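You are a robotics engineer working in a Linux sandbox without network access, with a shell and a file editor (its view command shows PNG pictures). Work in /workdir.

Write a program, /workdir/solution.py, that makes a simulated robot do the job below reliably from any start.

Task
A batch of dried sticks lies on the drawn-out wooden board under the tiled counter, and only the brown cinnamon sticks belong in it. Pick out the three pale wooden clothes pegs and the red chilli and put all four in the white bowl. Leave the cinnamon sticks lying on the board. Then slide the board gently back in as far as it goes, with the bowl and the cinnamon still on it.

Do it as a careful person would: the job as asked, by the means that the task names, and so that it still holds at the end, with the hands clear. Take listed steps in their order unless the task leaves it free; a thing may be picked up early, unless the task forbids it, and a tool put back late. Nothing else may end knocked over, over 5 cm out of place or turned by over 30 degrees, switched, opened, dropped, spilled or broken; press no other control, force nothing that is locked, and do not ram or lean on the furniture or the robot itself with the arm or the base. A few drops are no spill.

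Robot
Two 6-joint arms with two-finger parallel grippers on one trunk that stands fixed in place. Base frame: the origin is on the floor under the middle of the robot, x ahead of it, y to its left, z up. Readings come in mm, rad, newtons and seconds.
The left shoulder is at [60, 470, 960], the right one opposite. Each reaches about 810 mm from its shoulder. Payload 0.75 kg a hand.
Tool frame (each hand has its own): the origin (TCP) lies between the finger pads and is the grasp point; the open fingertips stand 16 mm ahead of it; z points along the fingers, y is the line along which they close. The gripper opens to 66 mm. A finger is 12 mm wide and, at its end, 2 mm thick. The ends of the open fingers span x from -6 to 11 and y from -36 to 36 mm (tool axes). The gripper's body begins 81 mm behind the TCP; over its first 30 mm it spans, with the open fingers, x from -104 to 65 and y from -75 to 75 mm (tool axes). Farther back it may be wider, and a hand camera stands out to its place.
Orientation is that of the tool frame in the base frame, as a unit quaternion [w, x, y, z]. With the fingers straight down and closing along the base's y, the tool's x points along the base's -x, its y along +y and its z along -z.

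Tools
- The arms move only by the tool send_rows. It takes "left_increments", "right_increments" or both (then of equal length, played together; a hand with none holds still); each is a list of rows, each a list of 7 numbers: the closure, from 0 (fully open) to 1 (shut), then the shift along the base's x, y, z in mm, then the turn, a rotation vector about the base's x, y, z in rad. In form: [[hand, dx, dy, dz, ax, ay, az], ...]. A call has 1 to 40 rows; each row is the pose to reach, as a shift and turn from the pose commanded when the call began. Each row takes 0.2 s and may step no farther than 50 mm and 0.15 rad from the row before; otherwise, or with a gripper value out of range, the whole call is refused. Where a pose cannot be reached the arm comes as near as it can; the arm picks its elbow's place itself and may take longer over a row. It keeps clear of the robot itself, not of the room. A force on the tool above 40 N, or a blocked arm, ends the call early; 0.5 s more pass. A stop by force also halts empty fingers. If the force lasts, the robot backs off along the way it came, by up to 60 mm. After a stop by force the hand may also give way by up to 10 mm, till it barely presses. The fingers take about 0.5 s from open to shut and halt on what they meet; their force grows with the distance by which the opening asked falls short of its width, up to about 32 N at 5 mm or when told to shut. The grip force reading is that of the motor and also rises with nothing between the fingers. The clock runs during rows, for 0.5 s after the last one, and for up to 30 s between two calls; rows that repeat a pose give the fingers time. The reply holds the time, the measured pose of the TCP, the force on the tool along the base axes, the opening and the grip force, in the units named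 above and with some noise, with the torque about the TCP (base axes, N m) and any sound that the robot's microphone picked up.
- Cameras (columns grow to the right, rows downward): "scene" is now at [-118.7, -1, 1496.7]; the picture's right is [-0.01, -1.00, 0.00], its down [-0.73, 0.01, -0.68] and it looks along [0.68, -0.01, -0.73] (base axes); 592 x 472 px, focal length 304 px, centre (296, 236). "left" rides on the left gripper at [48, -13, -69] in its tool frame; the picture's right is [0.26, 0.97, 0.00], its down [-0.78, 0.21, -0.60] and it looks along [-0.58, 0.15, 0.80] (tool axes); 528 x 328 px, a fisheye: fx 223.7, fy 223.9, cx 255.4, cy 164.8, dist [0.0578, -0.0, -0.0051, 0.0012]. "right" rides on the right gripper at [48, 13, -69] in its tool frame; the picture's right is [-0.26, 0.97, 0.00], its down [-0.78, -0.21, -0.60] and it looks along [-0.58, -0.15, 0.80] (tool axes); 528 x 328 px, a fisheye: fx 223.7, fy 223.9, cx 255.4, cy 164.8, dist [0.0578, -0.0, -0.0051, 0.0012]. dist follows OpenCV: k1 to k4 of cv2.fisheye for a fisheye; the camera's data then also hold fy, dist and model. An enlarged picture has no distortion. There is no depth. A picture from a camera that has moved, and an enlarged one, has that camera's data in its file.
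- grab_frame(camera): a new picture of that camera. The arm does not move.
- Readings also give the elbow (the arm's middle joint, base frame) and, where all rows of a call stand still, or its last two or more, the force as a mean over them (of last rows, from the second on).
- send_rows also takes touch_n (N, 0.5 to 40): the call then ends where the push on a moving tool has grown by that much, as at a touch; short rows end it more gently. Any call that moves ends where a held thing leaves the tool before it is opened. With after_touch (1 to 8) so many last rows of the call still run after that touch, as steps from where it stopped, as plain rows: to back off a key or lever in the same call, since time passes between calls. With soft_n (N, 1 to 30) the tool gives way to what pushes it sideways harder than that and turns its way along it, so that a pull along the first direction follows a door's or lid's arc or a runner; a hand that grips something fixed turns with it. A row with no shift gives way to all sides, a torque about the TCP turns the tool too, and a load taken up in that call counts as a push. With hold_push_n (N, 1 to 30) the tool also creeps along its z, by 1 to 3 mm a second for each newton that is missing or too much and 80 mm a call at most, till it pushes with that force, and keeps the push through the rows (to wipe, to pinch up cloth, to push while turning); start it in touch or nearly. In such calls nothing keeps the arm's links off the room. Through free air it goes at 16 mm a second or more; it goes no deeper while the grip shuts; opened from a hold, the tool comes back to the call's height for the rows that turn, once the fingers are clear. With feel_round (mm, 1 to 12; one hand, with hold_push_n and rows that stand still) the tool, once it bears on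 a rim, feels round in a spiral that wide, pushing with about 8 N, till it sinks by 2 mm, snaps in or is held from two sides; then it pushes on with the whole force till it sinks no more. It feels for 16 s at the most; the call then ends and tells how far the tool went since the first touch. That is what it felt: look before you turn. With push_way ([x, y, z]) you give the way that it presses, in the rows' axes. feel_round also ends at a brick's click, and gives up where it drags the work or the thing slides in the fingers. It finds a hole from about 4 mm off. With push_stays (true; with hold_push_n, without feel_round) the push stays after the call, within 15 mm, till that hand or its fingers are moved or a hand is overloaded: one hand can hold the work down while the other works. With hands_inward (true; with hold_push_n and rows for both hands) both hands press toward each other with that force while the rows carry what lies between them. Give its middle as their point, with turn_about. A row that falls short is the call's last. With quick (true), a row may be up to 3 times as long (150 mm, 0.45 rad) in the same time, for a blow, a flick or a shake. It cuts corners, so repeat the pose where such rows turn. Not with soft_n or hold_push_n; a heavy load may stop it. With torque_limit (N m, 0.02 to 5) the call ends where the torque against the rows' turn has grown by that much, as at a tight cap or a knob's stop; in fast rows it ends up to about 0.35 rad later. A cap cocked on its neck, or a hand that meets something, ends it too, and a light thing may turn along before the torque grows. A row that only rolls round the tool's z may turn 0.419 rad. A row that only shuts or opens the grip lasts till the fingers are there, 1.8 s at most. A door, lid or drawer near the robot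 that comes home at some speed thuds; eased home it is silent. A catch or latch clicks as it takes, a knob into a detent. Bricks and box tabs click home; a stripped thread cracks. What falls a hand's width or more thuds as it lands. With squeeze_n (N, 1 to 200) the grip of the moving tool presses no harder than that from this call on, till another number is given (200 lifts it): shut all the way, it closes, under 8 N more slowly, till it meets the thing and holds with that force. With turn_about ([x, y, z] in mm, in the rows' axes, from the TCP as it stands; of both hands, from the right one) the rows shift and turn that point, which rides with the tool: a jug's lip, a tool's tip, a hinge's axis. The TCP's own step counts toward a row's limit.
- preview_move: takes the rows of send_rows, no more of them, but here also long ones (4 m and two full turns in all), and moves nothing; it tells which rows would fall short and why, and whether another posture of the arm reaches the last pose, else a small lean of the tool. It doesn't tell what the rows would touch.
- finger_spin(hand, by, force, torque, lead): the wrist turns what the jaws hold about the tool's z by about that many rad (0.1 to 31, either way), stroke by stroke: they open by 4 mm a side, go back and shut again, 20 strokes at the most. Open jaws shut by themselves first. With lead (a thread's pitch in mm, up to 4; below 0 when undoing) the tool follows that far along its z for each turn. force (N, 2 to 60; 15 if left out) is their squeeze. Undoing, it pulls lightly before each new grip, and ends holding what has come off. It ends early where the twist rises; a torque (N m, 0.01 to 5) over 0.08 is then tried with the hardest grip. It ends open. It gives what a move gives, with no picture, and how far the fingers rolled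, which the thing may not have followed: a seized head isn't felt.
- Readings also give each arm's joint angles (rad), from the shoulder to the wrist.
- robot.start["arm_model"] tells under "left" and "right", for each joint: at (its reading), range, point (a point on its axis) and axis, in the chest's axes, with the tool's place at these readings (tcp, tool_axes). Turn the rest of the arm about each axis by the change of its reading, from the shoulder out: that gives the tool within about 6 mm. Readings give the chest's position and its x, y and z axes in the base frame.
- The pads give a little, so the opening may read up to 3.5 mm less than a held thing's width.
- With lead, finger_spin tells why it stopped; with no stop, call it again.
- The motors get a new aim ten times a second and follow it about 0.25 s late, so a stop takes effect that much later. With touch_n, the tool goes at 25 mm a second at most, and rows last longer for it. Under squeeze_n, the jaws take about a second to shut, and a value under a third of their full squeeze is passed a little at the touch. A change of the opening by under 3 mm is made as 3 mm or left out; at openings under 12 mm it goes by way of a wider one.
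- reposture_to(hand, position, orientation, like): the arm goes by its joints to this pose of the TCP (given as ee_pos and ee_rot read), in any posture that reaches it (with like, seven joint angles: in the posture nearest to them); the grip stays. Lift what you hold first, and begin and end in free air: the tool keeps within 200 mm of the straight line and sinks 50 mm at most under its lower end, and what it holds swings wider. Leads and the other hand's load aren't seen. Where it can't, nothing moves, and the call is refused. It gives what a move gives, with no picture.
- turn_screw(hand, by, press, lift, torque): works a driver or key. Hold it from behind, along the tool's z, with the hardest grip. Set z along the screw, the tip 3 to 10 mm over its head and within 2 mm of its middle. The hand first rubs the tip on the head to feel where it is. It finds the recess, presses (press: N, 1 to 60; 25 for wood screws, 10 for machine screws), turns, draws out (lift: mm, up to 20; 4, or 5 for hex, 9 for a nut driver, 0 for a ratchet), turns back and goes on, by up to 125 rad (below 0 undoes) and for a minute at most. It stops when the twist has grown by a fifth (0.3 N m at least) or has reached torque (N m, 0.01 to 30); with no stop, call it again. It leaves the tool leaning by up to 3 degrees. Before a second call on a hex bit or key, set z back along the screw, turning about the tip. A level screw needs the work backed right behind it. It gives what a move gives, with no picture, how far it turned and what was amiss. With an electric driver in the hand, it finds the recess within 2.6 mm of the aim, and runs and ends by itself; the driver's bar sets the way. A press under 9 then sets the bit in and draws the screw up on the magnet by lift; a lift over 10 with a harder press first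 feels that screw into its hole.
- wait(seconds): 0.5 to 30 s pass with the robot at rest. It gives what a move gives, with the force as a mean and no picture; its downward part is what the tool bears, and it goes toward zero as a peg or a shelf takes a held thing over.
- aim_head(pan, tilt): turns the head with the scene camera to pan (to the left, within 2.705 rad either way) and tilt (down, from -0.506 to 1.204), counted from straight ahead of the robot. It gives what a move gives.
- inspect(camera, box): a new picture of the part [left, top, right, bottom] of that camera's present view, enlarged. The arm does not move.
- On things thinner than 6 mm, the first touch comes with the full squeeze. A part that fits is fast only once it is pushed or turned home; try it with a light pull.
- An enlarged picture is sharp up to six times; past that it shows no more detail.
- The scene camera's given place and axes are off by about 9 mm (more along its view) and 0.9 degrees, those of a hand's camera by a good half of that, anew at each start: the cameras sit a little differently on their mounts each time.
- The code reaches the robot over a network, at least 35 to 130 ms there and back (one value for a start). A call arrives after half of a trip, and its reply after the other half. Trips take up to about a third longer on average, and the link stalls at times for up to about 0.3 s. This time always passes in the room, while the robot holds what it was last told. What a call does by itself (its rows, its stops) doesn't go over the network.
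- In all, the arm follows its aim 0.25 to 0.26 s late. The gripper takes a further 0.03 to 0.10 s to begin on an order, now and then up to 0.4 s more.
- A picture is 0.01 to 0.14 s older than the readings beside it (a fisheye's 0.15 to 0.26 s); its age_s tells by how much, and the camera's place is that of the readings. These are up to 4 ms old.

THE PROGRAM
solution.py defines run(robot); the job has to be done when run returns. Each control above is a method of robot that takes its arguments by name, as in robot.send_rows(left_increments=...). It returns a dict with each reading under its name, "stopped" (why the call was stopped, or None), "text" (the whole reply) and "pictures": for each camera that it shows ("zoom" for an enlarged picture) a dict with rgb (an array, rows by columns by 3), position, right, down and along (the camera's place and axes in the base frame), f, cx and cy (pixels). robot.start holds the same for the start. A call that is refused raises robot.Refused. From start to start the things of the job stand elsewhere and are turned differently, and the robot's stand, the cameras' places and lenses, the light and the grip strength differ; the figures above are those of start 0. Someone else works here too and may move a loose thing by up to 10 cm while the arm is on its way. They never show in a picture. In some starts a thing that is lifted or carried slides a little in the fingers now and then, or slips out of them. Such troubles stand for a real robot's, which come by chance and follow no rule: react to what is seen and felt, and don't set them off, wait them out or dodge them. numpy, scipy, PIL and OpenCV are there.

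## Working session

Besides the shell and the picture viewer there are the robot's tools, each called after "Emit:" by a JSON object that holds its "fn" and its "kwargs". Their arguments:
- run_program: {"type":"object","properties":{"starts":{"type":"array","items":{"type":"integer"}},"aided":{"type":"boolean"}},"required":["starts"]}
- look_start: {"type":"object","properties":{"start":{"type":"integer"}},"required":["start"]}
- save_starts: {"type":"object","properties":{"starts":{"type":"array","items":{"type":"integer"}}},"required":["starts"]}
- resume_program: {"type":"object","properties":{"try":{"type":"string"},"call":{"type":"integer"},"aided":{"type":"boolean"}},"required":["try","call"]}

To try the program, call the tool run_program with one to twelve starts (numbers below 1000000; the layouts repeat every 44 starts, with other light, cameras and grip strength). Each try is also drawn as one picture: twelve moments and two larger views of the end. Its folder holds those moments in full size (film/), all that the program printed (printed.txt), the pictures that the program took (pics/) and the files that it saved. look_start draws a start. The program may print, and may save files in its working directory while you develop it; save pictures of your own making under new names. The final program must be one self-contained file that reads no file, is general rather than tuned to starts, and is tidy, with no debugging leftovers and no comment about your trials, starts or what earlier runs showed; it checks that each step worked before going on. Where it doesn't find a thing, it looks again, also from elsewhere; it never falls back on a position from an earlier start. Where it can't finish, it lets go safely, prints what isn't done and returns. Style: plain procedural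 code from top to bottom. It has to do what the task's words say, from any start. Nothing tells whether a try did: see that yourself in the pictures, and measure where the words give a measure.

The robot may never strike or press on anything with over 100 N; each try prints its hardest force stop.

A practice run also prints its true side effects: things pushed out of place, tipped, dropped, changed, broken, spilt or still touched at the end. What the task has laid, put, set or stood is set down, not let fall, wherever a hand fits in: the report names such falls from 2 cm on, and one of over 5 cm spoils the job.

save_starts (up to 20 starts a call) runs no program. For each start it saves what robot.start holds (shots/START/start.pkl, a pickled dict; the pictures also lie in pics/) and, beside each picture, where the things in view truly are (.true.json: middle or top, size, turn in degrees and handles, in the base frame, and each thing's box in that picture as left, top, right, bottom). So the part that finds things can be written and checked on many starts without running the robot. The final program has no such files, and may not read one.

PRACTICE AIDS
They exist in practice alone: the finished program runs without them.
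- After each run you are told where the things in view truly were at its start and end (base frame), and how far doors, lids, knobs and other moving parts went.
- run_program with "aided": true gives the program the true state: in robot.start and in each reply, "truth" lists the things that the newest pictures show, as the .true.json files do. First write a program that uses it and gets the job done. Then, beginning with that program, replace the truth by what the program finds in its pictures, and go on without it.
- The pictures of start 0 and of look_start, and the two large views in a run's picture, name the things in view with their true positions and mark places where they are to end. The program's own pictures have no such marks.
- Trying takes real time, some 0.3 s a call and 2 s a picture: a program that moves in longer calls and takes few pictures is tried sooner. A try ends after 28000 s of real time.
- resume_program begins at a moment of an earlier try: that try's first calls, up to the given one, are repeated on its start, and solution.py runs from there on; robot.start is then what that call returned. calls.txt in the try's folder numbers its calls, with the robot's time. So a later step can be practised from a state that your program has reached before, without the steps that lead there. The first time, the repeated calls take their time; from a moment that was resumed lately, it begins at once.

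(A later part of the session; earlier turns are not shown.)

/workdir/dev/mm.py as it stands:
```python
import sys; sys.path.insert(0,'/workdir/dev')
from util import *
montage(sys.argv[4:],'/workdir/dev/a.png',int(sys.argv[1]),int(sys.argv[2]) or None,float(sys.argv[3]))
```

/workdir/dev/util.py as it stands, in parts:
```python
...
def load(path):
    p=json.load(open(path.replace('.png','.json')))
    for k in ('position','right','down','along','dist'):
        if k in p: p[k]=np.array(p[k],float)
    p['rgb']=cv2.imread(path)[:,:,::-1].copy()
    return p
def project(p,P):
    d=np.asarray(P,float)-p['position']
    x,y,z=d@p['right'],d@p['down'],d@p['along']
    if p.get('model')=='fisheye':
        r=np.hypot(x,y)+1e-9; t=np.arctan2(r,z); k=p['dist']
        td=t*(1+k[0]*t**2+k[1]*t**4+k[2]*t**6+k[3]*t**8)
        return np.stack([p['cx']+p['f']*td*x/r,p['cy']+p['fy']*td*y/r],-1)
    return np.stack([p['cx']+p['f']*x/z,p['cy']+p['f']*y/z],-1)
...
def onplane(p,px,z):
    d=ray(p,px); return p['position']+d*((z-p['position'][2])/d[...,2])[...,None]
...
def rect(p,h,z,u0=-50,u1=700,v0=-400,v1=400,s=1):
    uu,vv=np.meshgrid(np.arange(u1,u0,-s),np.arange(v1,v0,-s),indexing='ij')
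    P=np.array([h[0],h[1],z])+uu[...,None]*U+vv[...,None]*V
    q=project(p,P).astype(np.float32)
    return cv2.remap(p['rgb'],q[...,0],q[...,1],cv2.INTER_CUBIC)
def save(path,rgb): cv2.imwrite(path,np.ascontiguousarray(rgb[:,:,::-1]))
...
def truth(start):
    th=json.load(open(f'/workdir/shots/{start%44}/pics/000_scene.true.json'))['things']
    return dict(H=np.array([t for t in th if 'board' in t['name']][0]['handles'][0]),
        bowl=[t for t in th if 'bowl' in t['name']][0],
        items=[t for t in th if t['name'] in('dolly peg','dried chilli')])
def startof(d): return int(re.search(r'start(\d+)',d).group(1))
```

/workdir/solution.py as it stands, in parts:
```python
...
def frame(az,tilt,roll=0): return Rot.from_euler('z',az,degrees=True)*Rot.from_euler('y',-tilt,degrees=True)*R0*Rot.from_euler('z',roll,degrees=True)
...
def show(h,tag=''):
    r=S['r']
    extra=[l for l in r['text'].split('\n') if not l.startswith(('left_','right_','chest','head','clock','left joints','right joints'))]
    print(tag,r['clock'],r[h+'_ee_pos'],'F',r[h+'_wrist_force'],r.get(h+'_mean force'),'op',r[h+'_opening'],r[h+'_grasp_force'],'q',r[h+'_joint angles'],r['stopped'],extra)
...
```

View /workdir/dev/a.png

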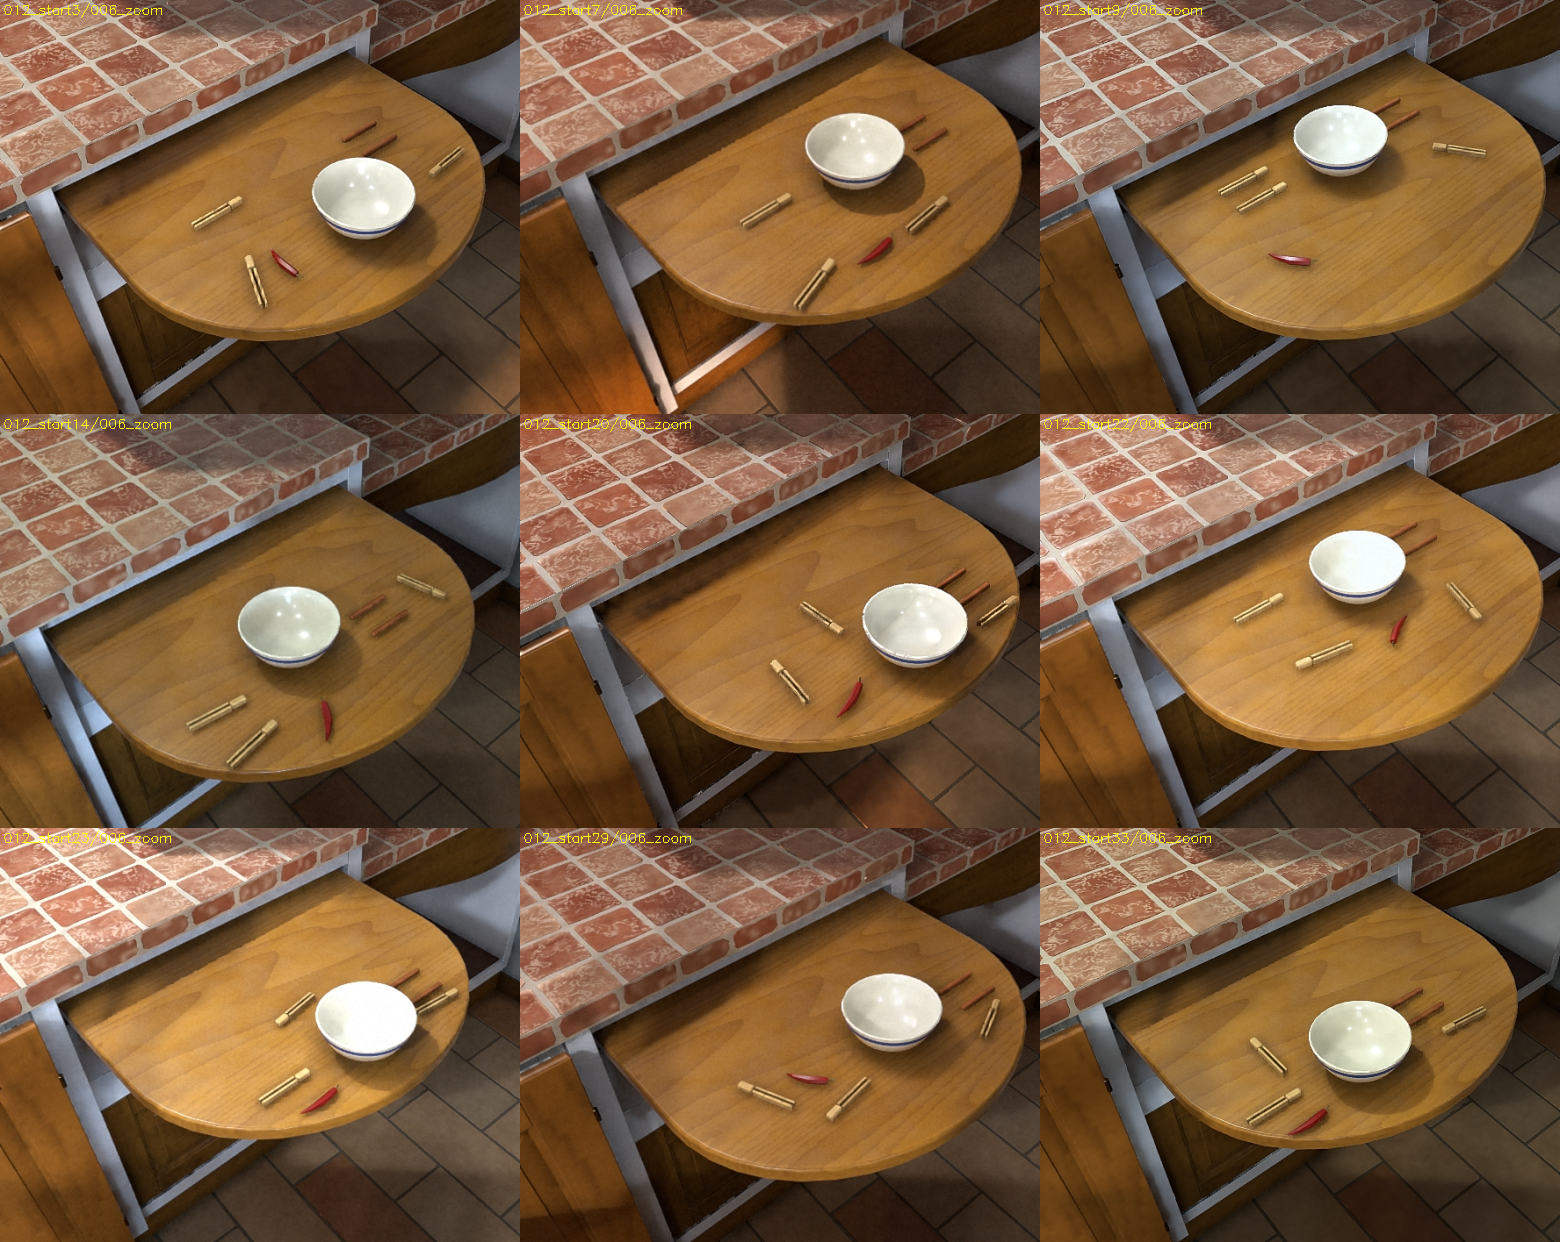

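```bash
cd /workdir; ls runs/00[5-9]*/pics runs/01[01]*/pics runs/002*/pics | grep -E "runs|left.png|right.png" | tr '\n' ' '; python3 dev/mm.py 3 0 1.0 runs/007_start0/pics/006_left.png $(for s in 0 3 7 9 14 20 22 23; do ls shots/$s/pics/000_right.png; done)
```

```text
runs/002_start1/pics: 000_left.png 000_right.png runs/005_start0/pics: 000_left.png 000_right.png 012_right.png runs/006_start0/pics: 000_left.png 000_right.png 006_right.png runs/007_start0/pics: 000_left.png 000_right.png 006_left.png runs/008_start0/pics: runs/009_start24/pics: 000_left.png 000_right.png runs/010_start24/pics: 000_left.png 000_right.png runs/011_start1/pics: 000_left.png 000_right.png 
```

View /workdir/dev/a.png

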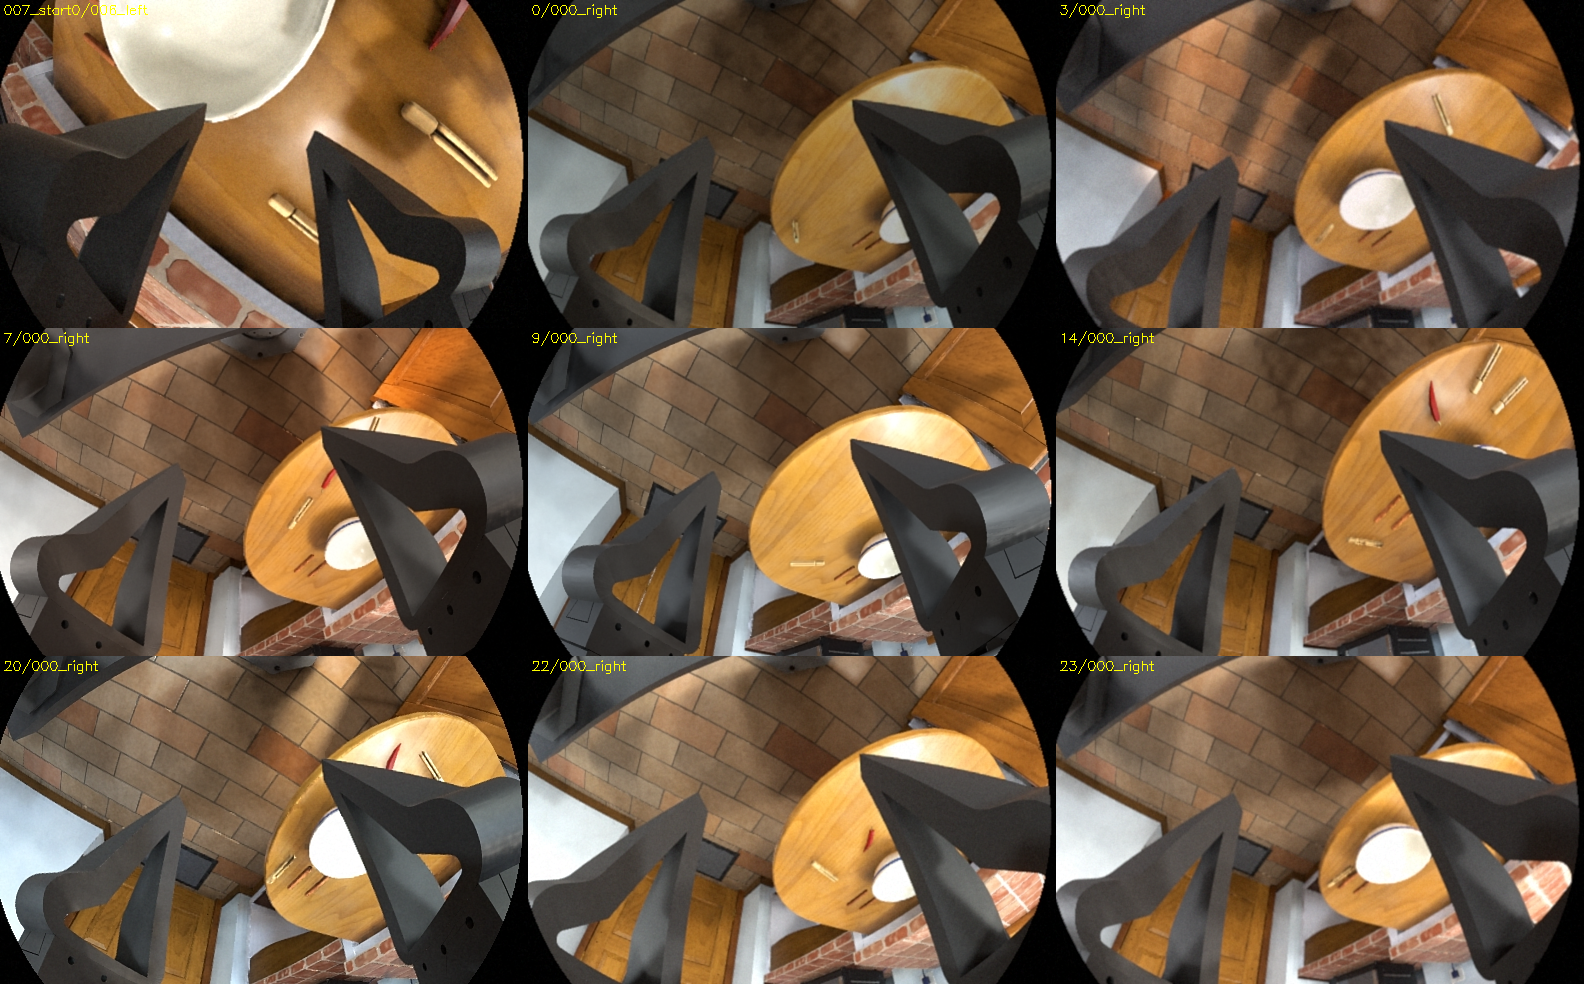

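```bash
cd /workdir; cat runs/012_start3/printed.txt | head -20; tail -25 runs/012_start3/solution.py; python3 - <<'E'
import json,glob
names=set()
for f in glob.glob('shots/*/pics/*.true.json'):
    for t in json.load(open(f))['things']: names.add(t['name'])
print(names)
import pickle
s=pickle.load(open('shots/3/start.pkl','rb'))
print(s.keys()); print({k:(v if k!='rgb' else v.shape) for k,v in s['pictures']['right'].items()})
E
```

```text
8.11 times; it has an f, cx and cy of its own
8.11 times; it has an f, cx and cy of its own
8.11 times; it has an f, cx and cy of its own
8.11 times; it has an f, cx and cy of its own
    return S['r']
def truth(r,name): return [t for t in r['truth'] if name in t['name']]
def proj(p,P):
    d=np.array(P)-p['position']; z=d@p['along']
    return p['cx']+p['f']*(d@p['right'])/z, p['cy']+p['f']*(d@p['down'])/z
def zoom(robot,P,half):
    if 'scene' not in S: S['scene']=robot.grab_frame(camera='scene')['pictures']['scene']
    p=S['scene']; x,y=proj(p,P); k=half*p['f']/np.linalg.norm(np.array(P)-p['position'])
    return robot.inspect(camera='scene',box=[int(x-k),int(y-k*.8),int(x+k),int(y+k*.8)])
def run(robot):
    S.clear(); S['r']=robot.start
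    move(robot,'left',[250,440,1110],frame(0,0),0)
    move(robot,'right',[250,-440,1100],frame(0,0),0)
    S['r']=robot.aim_head(pan=0.06,tilt=0.78)
    p=robot.grab_frame(camera='scene')['pictures']['scene']
    H=np.array([460,-90,800.])
    q=np.array([proj(p,H+u*U+v*V) for u,v in [(-80,0),(0,250),(0,-250),(200,380),(200,-380),(520,380),(520,-380)]])
    lo,hi=q.min(0),q.max(0)
    robot.inspect(camera='scene',box=[int(lo[0]),int(lo[1]),int(hi[0]),int(hi[1])])
    H=np.array(truth(robot.start,'board')[0]['handles'][0]); H[2]=800
    q=np.array([proj(p,H+u*U+v*V) for u,v in [(0,0),(50,190),(50,-190),(140,280),(140,-280),(250,310),(250,-310),(440,290),(440,-290)]])
    lo,hi=q.min(0),q.max(0); m=(lo+hi)/2; o=6*p['f']/300
    for a,b in ((lo[0],m[0]+o),(m[0]-o,hi[0])):
        for c,d in ((lo[1],m[1]+o),(m[1]-o,hi[1])):
            r=robot.inspect(camera='scene',box=[int(a),int(c),int(b),int(d)]); print(r['text'])
{'dried chilli', 'spark button', 'dolly peg', 'back burner knob', 'soup bowl', 'cinnamon stick', 'pull-out board', 'big burner knob', 'small burner knob'}
dict_keys(['stopped', 'text', 'clock', 'left_ee_pos', 'left_ee_rot', 'left_wrist_force', 'left_torque', 'left_opening', 'left_grasp_force', 'left_joint angles', 'left_elbow', 'right_ee_pos', 'right_ee_rot', 'right_wrist_force', 'right_torque', 'right_opening', 'right_grasp_force', 'right_joint angles', 'right_elbow', 'chest position', 'chest axes', 'head pan, tilt', 'pictures', 'arm_model'])
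{'position': array([ 230.6,  -69.1, 1147. ]), 'right': array([ 0.2548,  0.9669, -0.0124]), 'down': array([ 0.7811, -0.1983,  0.5921]), 'along': array([ 0.5701, -0.1605, -0.8057]), 'f': 223.7, 'cx': 255.4, 'cy': 164.8, 'fy': 223.9, 'dist': array([ 0.0578, -0.    , -0.0051,  0.0012]), 'model': 'fisheye', 'age_s': 0.222, 'rgb': (328, 528, 3)}
```

```bash
mkdir -p /workdir/dev/parts && cd /workdir/dev && cat > cal1.py <<'E'
import sys; sys.path.insert(0,'/workdir/dev')
from util import *
from scipy.optimize import least_squares
from scipy.spatial.transform import Rotation as Rot
def bar(L,W,yaw,step,n):
    a=(np.arange(-n,n+1)*step); x,y=np.meshgrid(a,a)
    s=x*np.cos(yaw)+y*np.sin(yaw); t=-x*np.sin(yaw)+y*np.cos(yaw)
    k=np.clip((L/2-abs(s))/step+.5,0,1)*np.clip((W/2-abs(t))/step+.5,0,1)
    o=np.clip((L/2+8-abs(s))/step+.5,0,1)*np.clip((W/2+8-abs(t))/step+.5,0,1)-k
    return (k/k.sum()-o/o.sum()).astype(np.float32)
def top(p,c,half,z,step):
    a=np.arange(-half,half+.1,step); x,y=np.meshgrid(c[0]+a,c[1]+a)
    P=np.stack([x,y,np.full_like(x,z)],-1); q=project(p,P).astype(np.float32)
    return P,cv2.remap(p['rgb'],q[...,0],q[...,1],cv2.INTER_LINEAR).astype(np.float32)
acc=[]
for d in sorted(glob.glob('/workdir/runs/012_*'),key=startof):
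    s=startof(d); T=truth(s); p=load(sorted(glob.glob(d+'/pics/*_zoom.png'))[0])
    obs=[];tru=[]
    for t in T['items']:
        P,im=top(p,t['centre'],100,807,1.0)
        c=np.log((im[...,1]+4)/(im[...,0]+4)); c-=np.median(c)
        peg=t['name']=='dolly peg'
        f=np.clip(c/.12,-1,1)*(c<.35) if peg else np.clip(-c/.5,0,1)
        r=cv2.filter2D(f.astype(np.float32),-1,bar(t['size'][0],13,np.radians(t['yaw']),1,56))
        r[np.linalg.norm(P[...,:2]-t['centre'][:2],axis=-1)>36]=-9
        i=np.unravel_index(r.argmax(),r.shape)
        obs.append(P[i]); tru.append([*t['centre'][:2],807])
    obs=np.array(obs);tru=np.array(tru); e=(obs-tru)[:,:2]
    ok=np.linalg.norm(e-np.median(e,0),axis=1)<12
    px=project(p,obs[ok])
    def cam(x):
        q=dict(p); R=Rot.from_rotvec(x[3:]); q['position']=p['position']+x[:3]
        for k in('right','down','along'): q[k]=R.apply(p[k])
        return q
    f=lambda x: np.r_[(onplane(cam(x),px,807)-tru[ok])[:,:2].ravel()/1.5,x[:3]/7,x[3:]/.01]
    x=least_squares(f,np.zeros(6)).x; q=cam(x)
    print(s,e.round().tolist(),np.abs(f(x)[:-6]*1.5).max().round(1),x[:3].round(),np.degrees(x[3:]).round(1))
    im=rect(q,T['H'],800,-100,600,-450,450,1).astype(float)
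    acc.append(im/np.median(im[300:500,350:550].reshape(-1,3),0)*[170,115,45])
save('/workdir/dev/m0.png',np.clip(np.mean(acc,0),0,255).astype(np.uint8))
np.save('/workdir/dev/mean.npy',np.mean(acc,0))
E
python3 cal1.py
```

```text
3 [[3.0, 18.0], [4.0, 16.0], [5.0, 18.0], [3.0, 18.0]] 1.1 [-1. -6. -0.] [-0.6  0.1 -0.3]
7 [[30.0, -4.0], [33.0, -3.0], [35.0, 4.0], [35.0, -5.0]] 2.8 [-7.  4. -8.] [-0.1  0.9 -0. ]
9 [[3.0, -6.0], [8.0, -10.0], [9.0, -9.0], [9.0, -14.0]] 2.1 [ 7.  0. -3.] [0.3 0.4 0.6]
14 [[-11.0, -4.0], [-8.0, -5.0], [-10.0, -7.0], [-17.0, 1.0]] 1.1 [-5.  4.  8.] [ 0.  -0.4 -0.1]
20 [[4.0, -7.0], [6.0, -6.0], [7.0, -5.0], [13.0, -10.0]] 1.6 [ 4.  2. -5.] [ 0.6  0.3 -0.2]
22 [[12.0, -9.0], [11.0, -7.0], [14.0, -8.0], [9.0, -11.0]] 1.4 [-3.  2. -2.] [-0.1  0.2  0.7]
23 [[10.0, 2.0], [13.0, 1.0], [13.0, 2.0], [18.0, 1.0]] 1.6 [-3. -1. -1.] [ 0.3  0.4 -0.3]
29 [[-17.0, -8.0], [-16.0, -13.0], [-16.0, -13.0], [-12.0, -14.0]] 3.7 [13.  2. -4.] [ 0.8 -0.3  0. ]
33 [[-7.0, -10.0], [-2.0, -13.0], [-5.0, -14.0], [-16.0, -8.0]] 2.4 [-7.  6.  9.] [-0.4 -0.3  0.9]
38 [[-8.0, 1.0], [-3.0, -1.0], [0.0, 0.0], [-8.0, -5.0]] 2.9 [ 9. -2. -4.] [-0.4  0.   0.9]
41 [[-24.0, 2.0], [-20.0, -4.0], [-21.0, -1.0], [-18.0, -1.0]] 2.5 [12.  1. -4.] [ 0.5 -0.5 -0.6]
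43 [[-12.0, -8.0], [-9.0, -2.0], [-10.0, -3.0], [-9.0, -1.0]] 4.1 [6. 6. 1.] [ 0.1 -0.2 -0.3]
```

View /workdir/dev/m0.png

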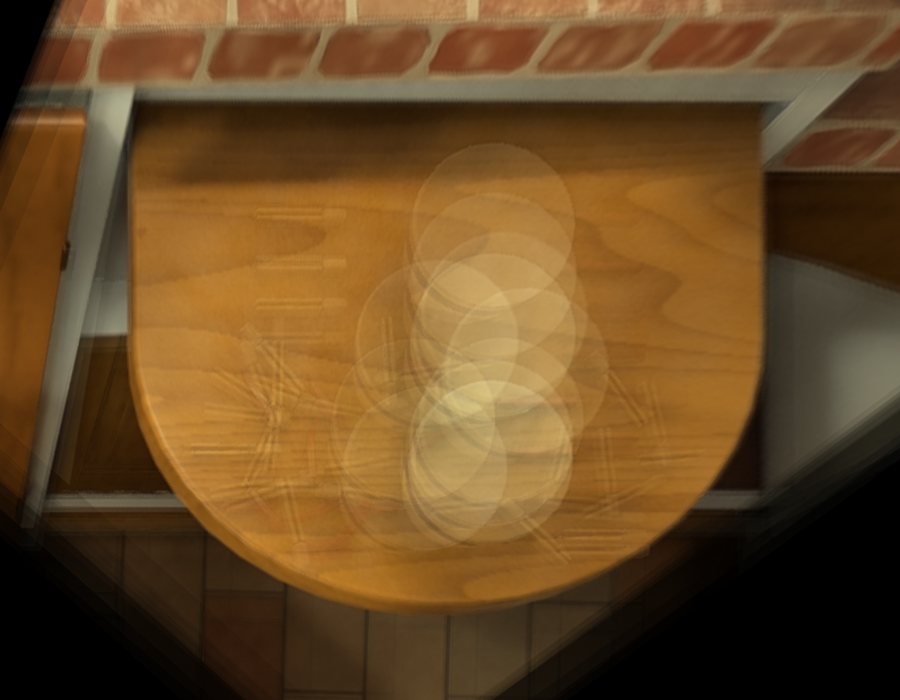

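```bash
cd /workdir/dev && cat > cal2.py <<'E'
import numpy as np, cv2
from scipy.optimize import minimize
from scipy.ndimage import map_coordinates, gaussian_filter
M=np.load('mean.npy'); w=gaussian_filter((M[...,0]-M[...,2]),1.0)
cam=np.array([-345.,490.,1498.])
def outline(u0,hw,dep,n,v0):
    a=np.linspace(-np.pi/2,np.pi/2,120)
    c,s=np.abs(np.cos(a))**(2/n),np.sign(a)*np.abs(np.sin(a))**(2/n)
    P=np.stack([u0+dep*(1-c),v0+hw*s],1)
    side=np.linspace(u0+dep+5,420,25)
    P=np.vstack([np.stack([side[::-1],0*side+v0-hw],1),P,np.stack([side,0*side+v0+hw],1)])
    T=np.gradient(P,axis=0); N=np.stack([-T[:,1],T[:,0]],1); N/=np.linalg.norm(N,axis=1,keepdims=True)
    return P,N
def sil(x):
    P,N=outline(*x[:5]); k=(cam[2]-800)/(cam[2]-800+x[5])
    low=cam[:2]+(P-cam[:2])*k
    face=((cam[:2]-P)*N).sum(1)>0
    return np.where(face[:,None],low,P),N,P
def S(P): return map_coordinates(w,[600-P[:,0],450-P[:,1]],order=1)
def cost(x,d):
    P,N,_=sil(x); return -(S(P-d*N)-S(P+d*N)).mean()
for fix in (None,2):
    x=np.array([0,315,260,2,0,22.])
    for d in (6,3,2):
        f=(lambda y:cost(y,d)) if fix is None else (lambda y:cost(np.r_[y[:3],2,y[4:]],d))
        r=minimize(f,x,method='Powell'); x=r.x
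        if fix: x[3]=2
    print(x.round(2),r.fun)
im=np.clip(M,0,255).astype(np.uint8).copy(); im=cv2.resize(im,None,fx=1.6,fy=1.6)
P,N,T=sil(x)
for p in P: cv2.circle(im,(int((450-p[1])*1.6),int((600-p[0])*1.6)),1,(0,255,0),-1)
for p in T: cv2.circle(im,(int((450-p[1])*1.6),int((600-p[0])*1.6)),1,(0,255,255),-1)
cv2.imwrite('m0.png',im[:,:,::-1])
E
python3 cal2.py
```

```text
[ -2.95 314.46 269.37   2.01   1.67  23.36] -36.59861469386342
[ -2.86 313.49 264.47   2.     1.49  23.6 ] -36.65094520661769
```

View /workdir/dev/m0.png

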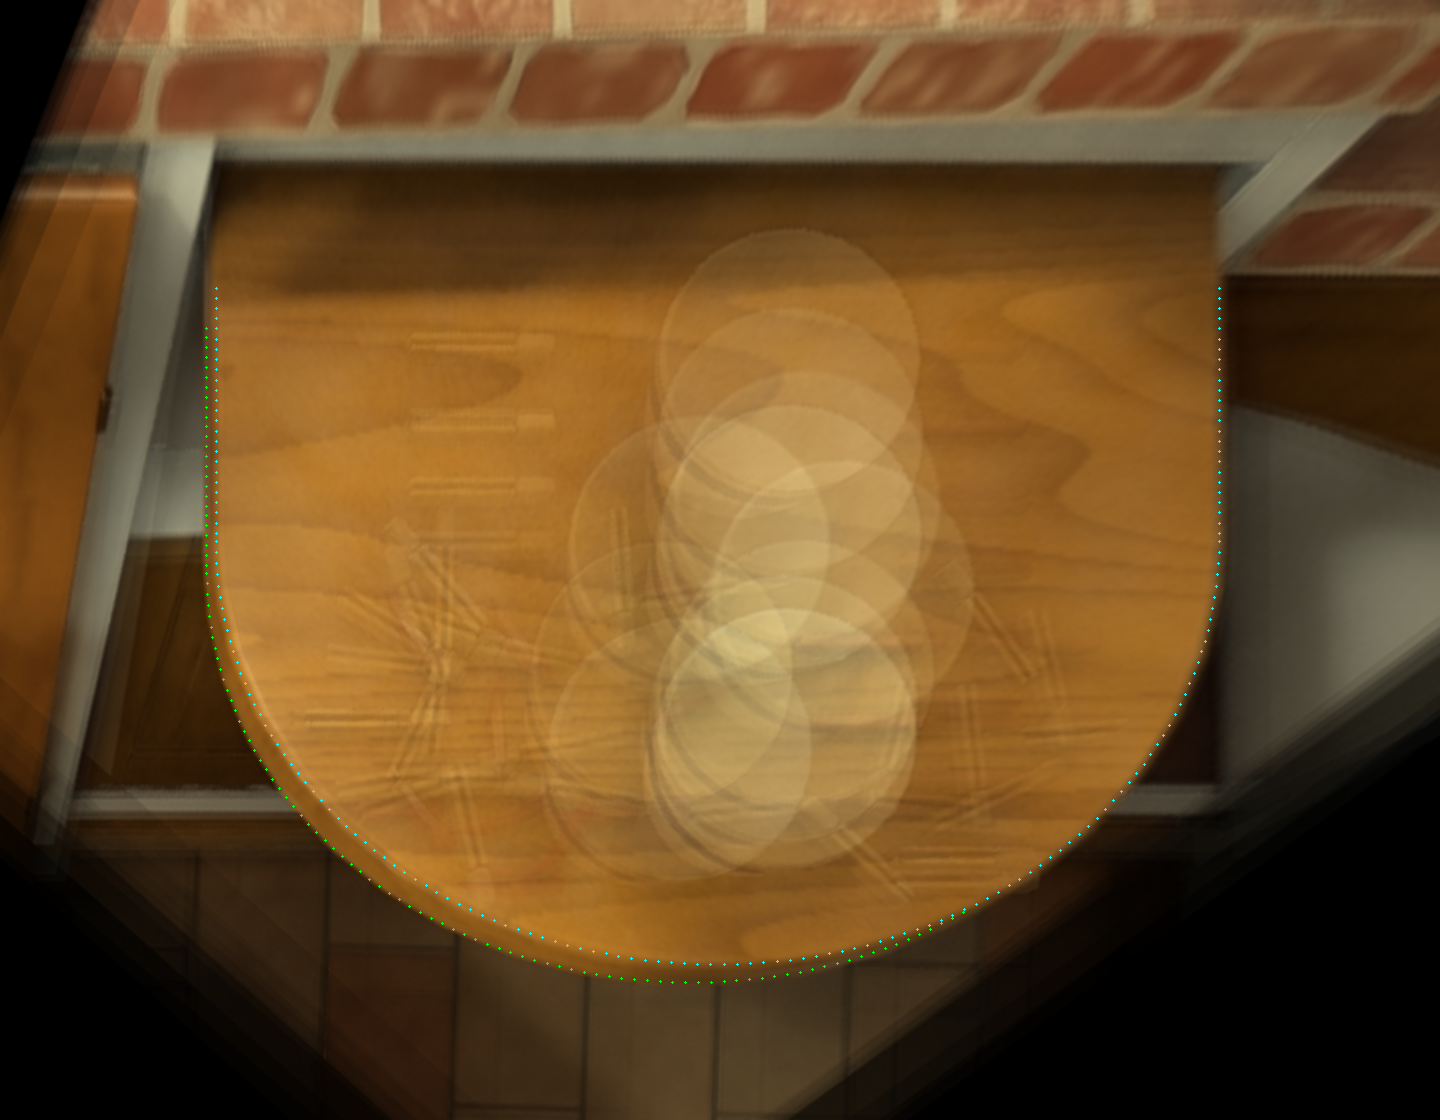

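```bash
cd /workdir/dev
cat > parts/p0_head.py <<'E'
"""Put the clothes pegs and the chilli in the bowl, then slide the board in.

Lengths are in mm and angles in rad. Places are in the robot's base frame.
"""
import cv2
import numpy as np
from scipy.optimize import minimize
from scipy.spatial.transform import Rotation

UP = np.array([0.0, 0.0, 1.0])

# The robot.
SHOULDER = {"left": np.array([60.0, 470.0, 960.0]), "right": np.array([60.0, -470.0, 960.0])}
UPPER_ARM, FOREARM, HAND = 305.9, 300.1, 200.0
LOWEST_UPPER_ARM = 1.419    # from the vertical
FINGERTIP = 16.0            # ahead of the TCP
FULL_OPENING = 66.0

# The furniture: a board with straight sides and a half-elliptic nose, under a counter.
BOARD_TOP, BOARD_THICKNESS = 800.0, 28.0
BOARD_HALF_WIDTH, BOARD_NOSE = 314.0, 262.0
RAIL_BOTTOM, COUNTER_TOP = 831.0, 892.0

# The things. The bowl's outside is given as (radius, height) from its foot to its rim.
BOWL_PROFILE = np.array([(30.0, 800.0), (39.0, 812.0), (55.0, 828.0), (66.0, 845.0), (73.0, 861.0)])
RIM_RADIUS, RIM_HEIGHT = BOWL_PROFILE[-1]
LENGTH = {"peg": 90.0, "chilli": 68.0, "cinnamon": 80.0}
THICKNESS = 12.0
WANTED = {"peg": 3, "chilli": 1}


def unit(angle):
    """The level unit vector(s) at this angle from the base's x."""
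    angle = np.asarray(angle, float)
    return np.stack([np.cos(angle), np.sin(angle), np.zeros_like(angle)], -1)


def level(vector):
    """The vector(s) without their upward part."""
    return vector * np.array([1.0, 1.0, 0.0])


def norm(vector):
    return np.linalg.norm(vector, axis=-1)


def bearing(vector):
    return np.arctan2(vector[..., 1], vector[..., 0])


def grid(*axes):
    """Every combination of the given values, as one flat array for each axis."""
    return [a.ravel() for a in np.meshgrid(*[np.asarray(a, float) for a in axes], indexing="ij")]


E
cat > parts/p2_vision.py <<'E'
# ---------------------------------------------------------------- pictures

def project(picture, points):
    """Pixels at which the points appear; far outside for points behind the camera."""
    offset = points - picture["position"]
    x, y, z = offset @ picture["right"], offset @ picture["down"], offset @ picture["along"]
    if picture.get("model") == "fisheye":
        radius = np.hypot(x, y) + 1e-9
        angle = np.minimum(np.arctan2(radius, z), 1.5)
        scale = angle * np.polyval([*picture["dist"][::-1], 1.0], angle ** 2) / radius
    else:
        scale = 1.0 / np.maximum(z, 1.0)
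    return np.stack([picture["cx"] + picture["f"] * x * scale,
                     picture["cy"] + picture.get("fy", picture["f"]) * y * scale], -1)


def sample(image, pixels):
    """The image's values at a two-dimensional array of pixels, zero outside of it."""
    pixels = np.clip(pixels, -9, 9999).astype(np.float32)
    return cv2.remap(image.astype(np.float32), pixels[..., 0], pixels[..., 1], cv2.INTER_LINEAR)


def top_view(picture, middle, half, height, step):
    """The picture as seen on a level square: its points, log colours and which are in sight."""
    ticks = np.arange(-half, half + step / 2, step)
    x, y = np.meshgrid(middle[0] + ticks, middle[1] + ticks)
    points = np.stack([x, y, np.full_like(x, height)], -1)
    pixels = project(picture, points)
    clear = picture.get("clear", np.ones(picture["rgb"].shape[:2]))
    return points, np.log(sample(picture["rgb"], pixels) + 4.0), sample(clear, pixels) > 0.99


def cast(picture, points, height):
    """Where the points seem to lie on the level plane at this height."""
    eye = picture["position"]
    return eye + (points - eye) * ((eye[2] - height) / np.maximum(eye[2] - points[..., 2], 1.0))[..., None]


def fill_hull(shape, pixels):
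    mask = np.zeros(shape, np.uint8)
    corners = np.round(np.clip(pixels, -4000, 4000) * 16).astype(np.int32)
    cv2.fillConvexPoly(mask, cv2.convexHull(corners.reshape(-1, 2)), 1, shift=4)
    return mask


def grow(mask, pixels):
    """The mask widened by so many pixels, or narrowed where that number is negative."""
    disc = cv2.getStructuringElement(cv2.MORPH_ELLIPSE, (2 * abs(pixels) + 1,) * 2)
    return (cv2.dilate if pixels > 0 else cv2.erode)(mask.astype(np.uint8), disc) > 0


def peak(score, points):
    """The place of the highest score, refined between the grid's points, and that score."""
    row, column = np.unravel_index(score.argmax(), score.shape)
    near = np.s_[max(row - 2, 0):row + 3, max(column - 2, 0):column + 3]
    weight = np.maximum(score[near] - 0.85 * abs(score[row, column]), 0.0) + 1e-9
    return np.tensordot(weight, points[near], 2) / weight.sum(), score[row, column]


# ---------------------------------------------------------------- the board

def board_axes(board):
    """The direction in which the board slides in, and the one across it to the left."""
    return unit(board["heading"]), unit(board["heading"] + np.pi / 2)


def on_board(board, points):
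    """How far behind the board's front and how far to the left of its middle the points lie."""
    inward, left = board_axes(board)
    return (points - board["front"]) @ inward, (points - board["front"]) @ left


def inside_edge(board, points):
    """How far the points lie inside the board's outline."""
    depth, side = on_board(board, points)
    ahead = np.maximum(BOARD_NOSE - depth, 0.0) / BOARD_NOSE
    across = np.abs(side) / BOARD_HALF_WIDTH + 1e-9
    radius = np.hypot(ahead, across)
    return (1.0 - radius) * radius / np.hypot(ahead / BOARD_NOSE, across / BOARD_HALF_WIDTH)


def board_outline(board, eye):
    """Points round the free part of the board as the eye sees it, and their outward normals."""
    inward, left = board_axes(board)
    angle = np.linspace(-np.pi / 2, np.pi / 2, 61)
    straight = np.linspace(BOARD_NOSE, BOARD_NOSE + 150.0, 12)
    depth = np.r_[straight, BOARD_NOSE * (1 - np.cos(angle)), straight]
    angle = np.r_[np.full(12, -np.pi / 2), angle, np.full(12, np.pi / 2)]
    points = board["front"] + np.outer(depth, inward) + np.outer(BOARD_HALF_WIDTH * np.sin(angle), left)
    normals = np.outer(-np.cos(angle) / BOARD_NOSE, inward) + np.outer(np.sin(angle) / BOARD_HALF_WIDTH, left)
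    normals /= norm(normals)[:, None]
    facing = ((eye - points) * normals).sum(1) > 0
    return points - np.outer(facing, BOARD_THICKNESS * UP), normals


def woodness(picture):
    """How strongly each pixel has the board's warm yellow, from 0 to 1."""
    red, green, blue = np.moveaxis(cv2.GaussianBlur(picture["rgb"].astype(np.float32), (0, 0), 0.8), -1, 0)
    yellow = np.maximum(np.minimum(green - blue, 0.7 * (red - blue)), 0.0)
    return np.sqrt(np.minimum(yellow / max(np.percentile(yellow, 95), 1.0), 1.0))


def edge_contrast(picture, wood, points, normals, width):
    """For each point, how much more wood there is just inside it than just outside."""
    offsets = np.array([-1.0, -0.4, 0.4, 1.0])[:, None, None] * width * normals
    values = sample(wood, project(picture, points + offsets))
    return values[:2].mean(0) - values[2:].mean(0)


def spot_board(picture):
    """Search the whole picture for the board's shape. Gives a rough pose."""
    step, half = 10.0, 900.0
    points, _, _ = top_view(picture, picture["position"] + 950.0 * unit(bearing(picture["along"])), half, BOARD_TOP, step)
    wood = sample(cv2.GaussianBlur(woodness(picture), (0, 0), 1.0), project(picture, points))
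    x, y = np.meshgrid(*[np.arange(-620.0, 621.0, step)] * 2)
    around = np.stack([x, y, np.zeros_like(x)], -1)
    best = (-np.inf, None)
    for heading in bearing(picture["along"]) + np.radians(np.arange(-80, 81, 8)):
        trial = {"front": np.zeros(3), "heading": heading}
        inside, depth = inside_edge(trial, around), on_board(trial, around)[0]
        top = (inside > 0) & (depth < 420)
        beyond = (inside > -60) & (depth < 580) & ((inside < -10) | (depth > 520))
        shape = top / top.sum() - beyond / beyond.sum()
        front, score = peak(cv2.filter2D(wood, -1, shape, borderType=cv2.BORDER_CONSTANT), points)
        best = max(best, (score, {"front": front, "heading": heading}), key=lambda pair: pair[0])
    return best[1]


def fit_board(picture, rough):
    """Fit the board's outline and the rail over it. Gives None where they don't show."""
    wood = woodness(picture)

    def pose(x):
        return {"front": np.array([x[0], x[1], BOARD_TOP]), "heading": x[2] / 300.0}

    def rail_contrast(board, depth, width):
        inward, left = board_axes(board)
        line = board["front"] + depth * inward + np.outer(np.linspace(-270, 270, 28), left)
        line[:, 2] = RAIL_BOTTOM
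        return edge_contrast(picture, wood, line, np.tile(inward, (28, 1)), width).mean()

    def contrast(x, width):
        rim = edge_contrast(picture, wood, *board_outline(pose(x), picture["position"]), width).mean()
        return rim + 0.5 * rail_contrast(pose(x), x[3], width)

    depths = np.arange(380.0, 560.0, 5.0)
    x = [*rough["front"][:2], 300.0 * rough["heading"],
         max(depths, key=lambda depth: rail_contrast(rough, depth, 30.0))]
    for width in (40.0, 20.0, 10.0, 5.0):
        simplex = np.vstack([x, x + 0.5 * width * np.eye(4)])
        x = minimize(lambda x: -contrast(x, width), x, method="Nelder-Mead",
                     options={"initial_simplex": simplex, "xatol": 0.2, "fatol": 1e-4}).x
    return dict(pose(x), counter=x[3], score=contrast(x, 8.0))


# ---------------------------------------------------------------- the bowl

def bowl_points(middle):
    rings = BOWL_PROFILE[:, :1, None] * unit(np.linspace(0, 2 * np.pi, 48, endpoint=False))
    return (level(middle) + rings + BOWL_PROFILE[:, 1:, None] * UP).reshape(-1, 3)


def find_bowl(picture, guess, radius, board=None):
    """Match the bowl's white silhouette within this radius of the guess. Gives its middle and the fit."""
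    step = 2.0
    for half in (radius, 12.0):
        points, colour, seen = top_view(picture, guess, half + 150.0, RIM_HEIGHT, step)
        if seen.sum() < 500:
            return guess, 0.0
        blue = colour[..., 2] - colour[..., 0]
        wood, china = np.percentile(blue[seen], [20, 97])
        white = np.clip((blue - wood) / max(china - wood, 0.5) * 4.0 - 2.2, -1.0, 1.0) * seen
        outline = (cast(picture, bowl_points(guess), RIM_HEIGHT) - guess)[:, :2] / step + 75
        body = fill_hull((151, 151), outline) > 0
        inner, outer = body & ~grow(body, -4), grow(body, 4) & ~body
        shape = 0.4 * inner / inner.sum() - 0.4 * outer / outer.sum() + 0.2 * body / body.sum()
        score = cv2.filter2D(white.astype(np.float32), -1, shape, borderType=cv2.BORDER_CONSTANT)
        score[norm(level(points - guess)) > half] = -1.0
        if board is not None:
            score[(inside_edge(board, points) < 0) | (on_board(board, points)[0] > board["counter"] - 40)] = -1.0
        guess, fit = peak(score, points)
    return guess, fit


# ---------------------------------------------------------------- pegs, chilli and cinnamon

def bar(kind, yaw, step):
    """Weights that average over a thing lying at this yaw, and over the strips on either side of it."""
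    x, y = np.meshgrid(*[np.arange(-round(56 / step), round(56 / step) + 1) * step] * 2)
    along = np.abs(x * np.cos(yaw) + y * np.sin(yaw))
    across = y * np.cos(yaw) - x * np.sin(yaw)

    def soft(distance):
        return np.clip(distance / step + 0.5, 0.0, 1.0)

    body = soft(LENGTH[kind] / 2 - along) * soft(THICKNESS / 2 + 0.5 - np.abs(across))
    around = soft(LENGTH[kind] / 2 + 8 - along) * soft(THICKNESS / 2 + 9 - np.abs(across)) - body
    return (body / body.sum() - around / around.sum()).astype(np.float32)


def evidence(colour, seen, step):
    """For each kind of thing, how much each point's colour differs from the board's in that way."""
    def against_board(value):
        value = np.where(seen, value, np.median(value[seen]))
        coarse = np.clip((value - np.median(value)) * 200 + 128, 0, 255).astype(np.uint8)
        return (value - np.median(value) - (cv2.medianBlur(coarse, 2 * int(24 / step) + 1) - 128.0) / 200) * seen

    green = against_board(colour[..., 1] - colour[..., 0])
    hue = against_board(colour[..., 1] - 0.7 * colour[..., 0] - 0.3 * colour[..., 2])
    red = np.clip((-hue - 0.25) / 0.15, 0.0, 1.0)
    return {"peg": np.clip(green / 0.1, 0.0, 1.0) * (hue > -0.08),
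            "chilli": red,
            "cinnamon": np.clip((-hue - 0.05) / 0.1, 0.0, 1.0) * ~grow(red > 0.9, int(3 / step))}


def find_bars(kind, proof, points, allowed, step, most, yaws):
    """The best places for things of one kind, best first."""
    scores = np.array([cv2.filter2D(proof.astype(np.float32), -1, bar(kind, yaw, step),
                                    borderType=cv2.BORDER_CONSTANT) for yaw in yaws])
    score, found = np.where(allowed, scores.max(0), -1.0), []
    for _ in range(most):
        at, fit = peak(score, points)
        row, column = np.unravel_index(score.argmax(), score.shape)
        weight = np.maximum(scores[:, row, column] - 0.8 * abs(fit), 0.0) + 1e-9
        thing = {"kind": kind, "at": at, "yaw": np.angle(weight @ np.exp(2j * yaws)) / 2, "fit": fit}
        found.append(thing)
        score[from_thing(thing, points) < 8.0] = -1.0
    return found


def from_thing(thing, points):
    """Distance of the points from the thing's surface."""
    offset, axis = points - thing["at"], unit(thing["yaw"])
    half = (LENGTH[thing["kind"]] - THICKNESS) / 2
    return norm(offset - np.clip(offset @ axis, -half, half)[..., None] * axis) - THICKNESS / 2


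def find_things(picture, board, bowl):
    """Everything that lies on the board."""
    step, height = 1.5, BOARD_TOP + THICKNESS / 2
    middle = board["front"] + 230.0 * board_axes(board)[0]
    points, colour, seen = top_view(picture, middle, 390.0, height, step)
    hidden = fill_hull(seen.shape, (cast(picture, bowl_points(bowl), height) - points[0, 0])[:, :2] / step)
    free = (inside_edge(board, points) > 2.0) & (on_board(board, points)[0] < board["counter"] + 10)
    seen &= free & ~grow(hidden, 3)
    proofs = evidence(colour, seen, step)
    yaws = np.radians(np.arange(0, 180, 6))
    return [thing for kind in LENGTH for thing in find_bars(kind, proofs[kind], points, free, step, 5, yaws)], (points, colour, proofs)


E
cat > tv.py <<'E'
import sys,time; sys.path.insert(0,'/workdir/dev')
import util
exec(open('/workdir/dev/parts/p0_head.py').read()+open('/workdir/dev/parts/p2_vision.py').read())
import glob
ims=[]
for d in sorted(glob.glob('/workdir/runs/012_*'),key=util.startof):
    s=util.startof(d); T=util.truth(s)
    full=util.load(sorted(glob.glob(d+'/pics/*_scene.png'))[1]); p=util.load(sorted(glob.glob(d+'/pics/*_zoom.png'))[0])
    t0=time.time(); r=spot_board(full); t1=time.time(); b=fit_board(p,r); t2=time.time()
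    bowl,bf=find_bowl(p,b['front']+230*board_axes(b)[0],330,b); t3=time.time()
    th,(pts,col,pr)=find_things(p,b,bowl); t4=time.time()
    tb=dict(front=T['H'],heading=np.pi/4)
    print(s,'rough',(r['front']-b['front']).round()[:2],round(np.degrees(r['heading'])),'fit',(b['front']-T['H']).round()[:2],np.degrees(b['heading']).round(1),round(b['counter']),round(b['score'],2),
      'bowl',(np.array(on_board(b,bowl))-on_board(tb,np.array(T['bowl']['centre']))).round(1),round(bf,2),np.diff([t0,t1,t2,t3,t4]).round(2))
    print('    ',{k:[round(float(t['fit']),2) for t in th if t['kind']==k] for k in LENGTH})
    v=np.clip(np.exp(col)*.5+np.stack([pr['chilli'],pr['peg'],pr['cinnamon']],-1)*160,0,255).astype(np.uint8).copy()
    for t in th:
        if t['fit']>.2:
            e=[((t['at']+k*unit(t['yaw'])*LENGTH[t['kind']]/2-pts[0,0])[:2]/1.5).astype(int) for k in(-1,1)]
            cv2.line(v,tuple(e[0].tolist()),tuple(e[1].tolist()),(255,255,255),1)
    cv2.putText(v,str(s),(5,20),0,.7,(255,255,0),2); ims.append(cv2.resize(v,(400,400),interpolation=cv2.INTER_AREA))
util.save('/workdir/dev/m0.png',np.vstack([np.hstack(ims[i:i+4]) for i in(0,4,8)]))
E
python3 tv.py
```

```text
3 rough [0. 0.] 59 fit [ 303. -704.] 59.4 380 0.0 bowl [-29.6 -47.9] 0.0 [0.07 0.04 0.06 1.06]
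     {'peg': [nan, nan, nan, nan, nan], 'chilli': [nan, nan, nan, nan, nan], 'cinnamon': [nan, nan, nan, nan, nan]}
7 rough [0. 0.] -77 fit [ 304. -313.] -76.7 380 0.0 bowl [-92.1 278.4] 0.0 [0.06 0.04 0.03 0.99]
     {'peg': [nan, nan, nan, nan, nan], 'chilli': [nan, nan, nan, nan, nan], 'cinnamon': [nan, nan, nan, nan, nan]}
9 rough [-22.  -8.] 43 fit [  3. -15.] 44.9 471 0.74 bowl [ 5.3 -0.6] 0.67 [0.06 0.1  0.03 1.  ]
     {'peg': [0.61, 0.6, 0.54, 0.42, 0.33], 'chilli': [0.46, 0.23, 0.21, 0.16, 0.15], 'cinnamon': [0.73, 0.62, 0.25, 0.23, 0.18]}
14 rough [0. 0.] 59 fit [ 319. -739.] 59.4 380 0.0 bowl [ 18.4 228.7] 0.0 [0.06 0.04 0.03 1.  ]
     {'peg': [nan, nan, nan, nan, nan], 'chilli': [nan, nan, nan, nan, nan], 'cinnamon': [nan, nan, nan, nan, nan]}
20 rough [0. 0.] -77 fit [ 274. -319.] -76.5 380 0.0 bowl [215.1  36.3] 0.0 [0.06 0.04 0.03 1.  ]
     {'peg': [nan, nan, nan, nan, nan], 'chilli': [nan, nan, nan, nan, nan], 'cinnamon': [nan, nan, nan, nan, nan]}
22 rough [0. 0.] -76 fit [ 273. -320.] -76.5 380 0.0 bowl [ 59.8 -23.9] 0.0 [0.06 0.04 0.03 1.01]
     {'peg': [nan, nan, nan, nan, nan], 'chilli': [nan, nan, nan, nan, nan], 'cinnamon': [nan, nan, nan, nan, nan]}
23 rough [0. 0.] 59 fit [ 307. -738.] 59.4 380 0.0 bowl [ 24.2 -35.4] 0.0 [0.06 0.04 0.03 1.01]
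     {'peg': [nan, nan, nan, nan, nan], 'chilli': [nan, nan, nan, nan, nan], 'cinnamon': [nan, nan, nan, nan, nan]}
29 rough [0. 0.] -77 fit [ 254. -313.] -76.6 380 0.0 bowl [-115.3  -24.9] 0.0 [0.06 0.04 0.03 1.02]
     {'peg': [nan, nan, nan, nan, nan], 'chilli': [nan, nan, nan, nan, nan], 'cinnamon': [nan, nan, nan, nan, nan]}
33 rough [-23.   6.] 59 fit [ 280. -746.] 60.0 527 0.0 bowl [350.3 135.1] 0.05 [0.06 0.05 0.03 1.02]
     {'peg': [0.14, 0.08, 0.05, 0.05, 0.05], 'chilli': [0.0, 0.0, 0.0, 0.0, 0.0], 'cinnamon': [0.04, 0.04, 0.04, 0.04, 0.04]}
38 rough [169.  12.] 3 fit [635. 774.] 32.3 377 0.01 bowl [-202.2  -48. ] 0.08 [0.06 0.12 0.03 1.05]
     {'peg': [0.69, 0.45, 0.44, 0.38, 0.33], 'chilli': [0.0, 0.0, 0.0, 0.0, 0.0], 'cinnamon': [0.04, 0.02, 0.02, 0.02, 0.02]}
41 rough [0. 0.] -77 fit [ 264. -291.] -76.5 380 0.0 bowl [ 63.2 238.9] 0.0 [0.06 0.04 0.03 1.05]
     {'peg': [nan, nan, nan, nan, nan], 'chilli': [nan, nan, nan, nan, nan], 'cinnamon': [nan, nan, nan, nan, nan]}
43 rough [0. 0.] 59 fit [ 283. -705.] 59.4 380 0.0 bowl [   1.8 -130.1] 0.0 [0.06 0.04 0.03 1.04]
     {'peg': [nan, nan, nan, nan, nan], 'chilli': [nan, nan, nan, nan, nan], 'cinnamon': [nan, nan, nan, nan, nan]}
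numpy/_core/fromnumeric.py:3860: RuntimeWarning: Mean of empty slice.
  return _methods._mean(a, axis=axis, dtype=dtype,
numpy/_core/_methods.py:144: RuntimeWarning: invalid value encountered in divide
  ret = ret.dtype.type(ret / rcount)
<string>:260: RuntimeWarning: invalid value encountered in cast
/workdir/dev/tv.py:16: RuntimeWarning: invalid value encountered in cast
  v=np.clip(np.exp(col)*.5+np.stack([pr['chilli'],pr['peg'],pr['cinnamon']],-1)*160,0,255).astype(np.uint8).copy()
```

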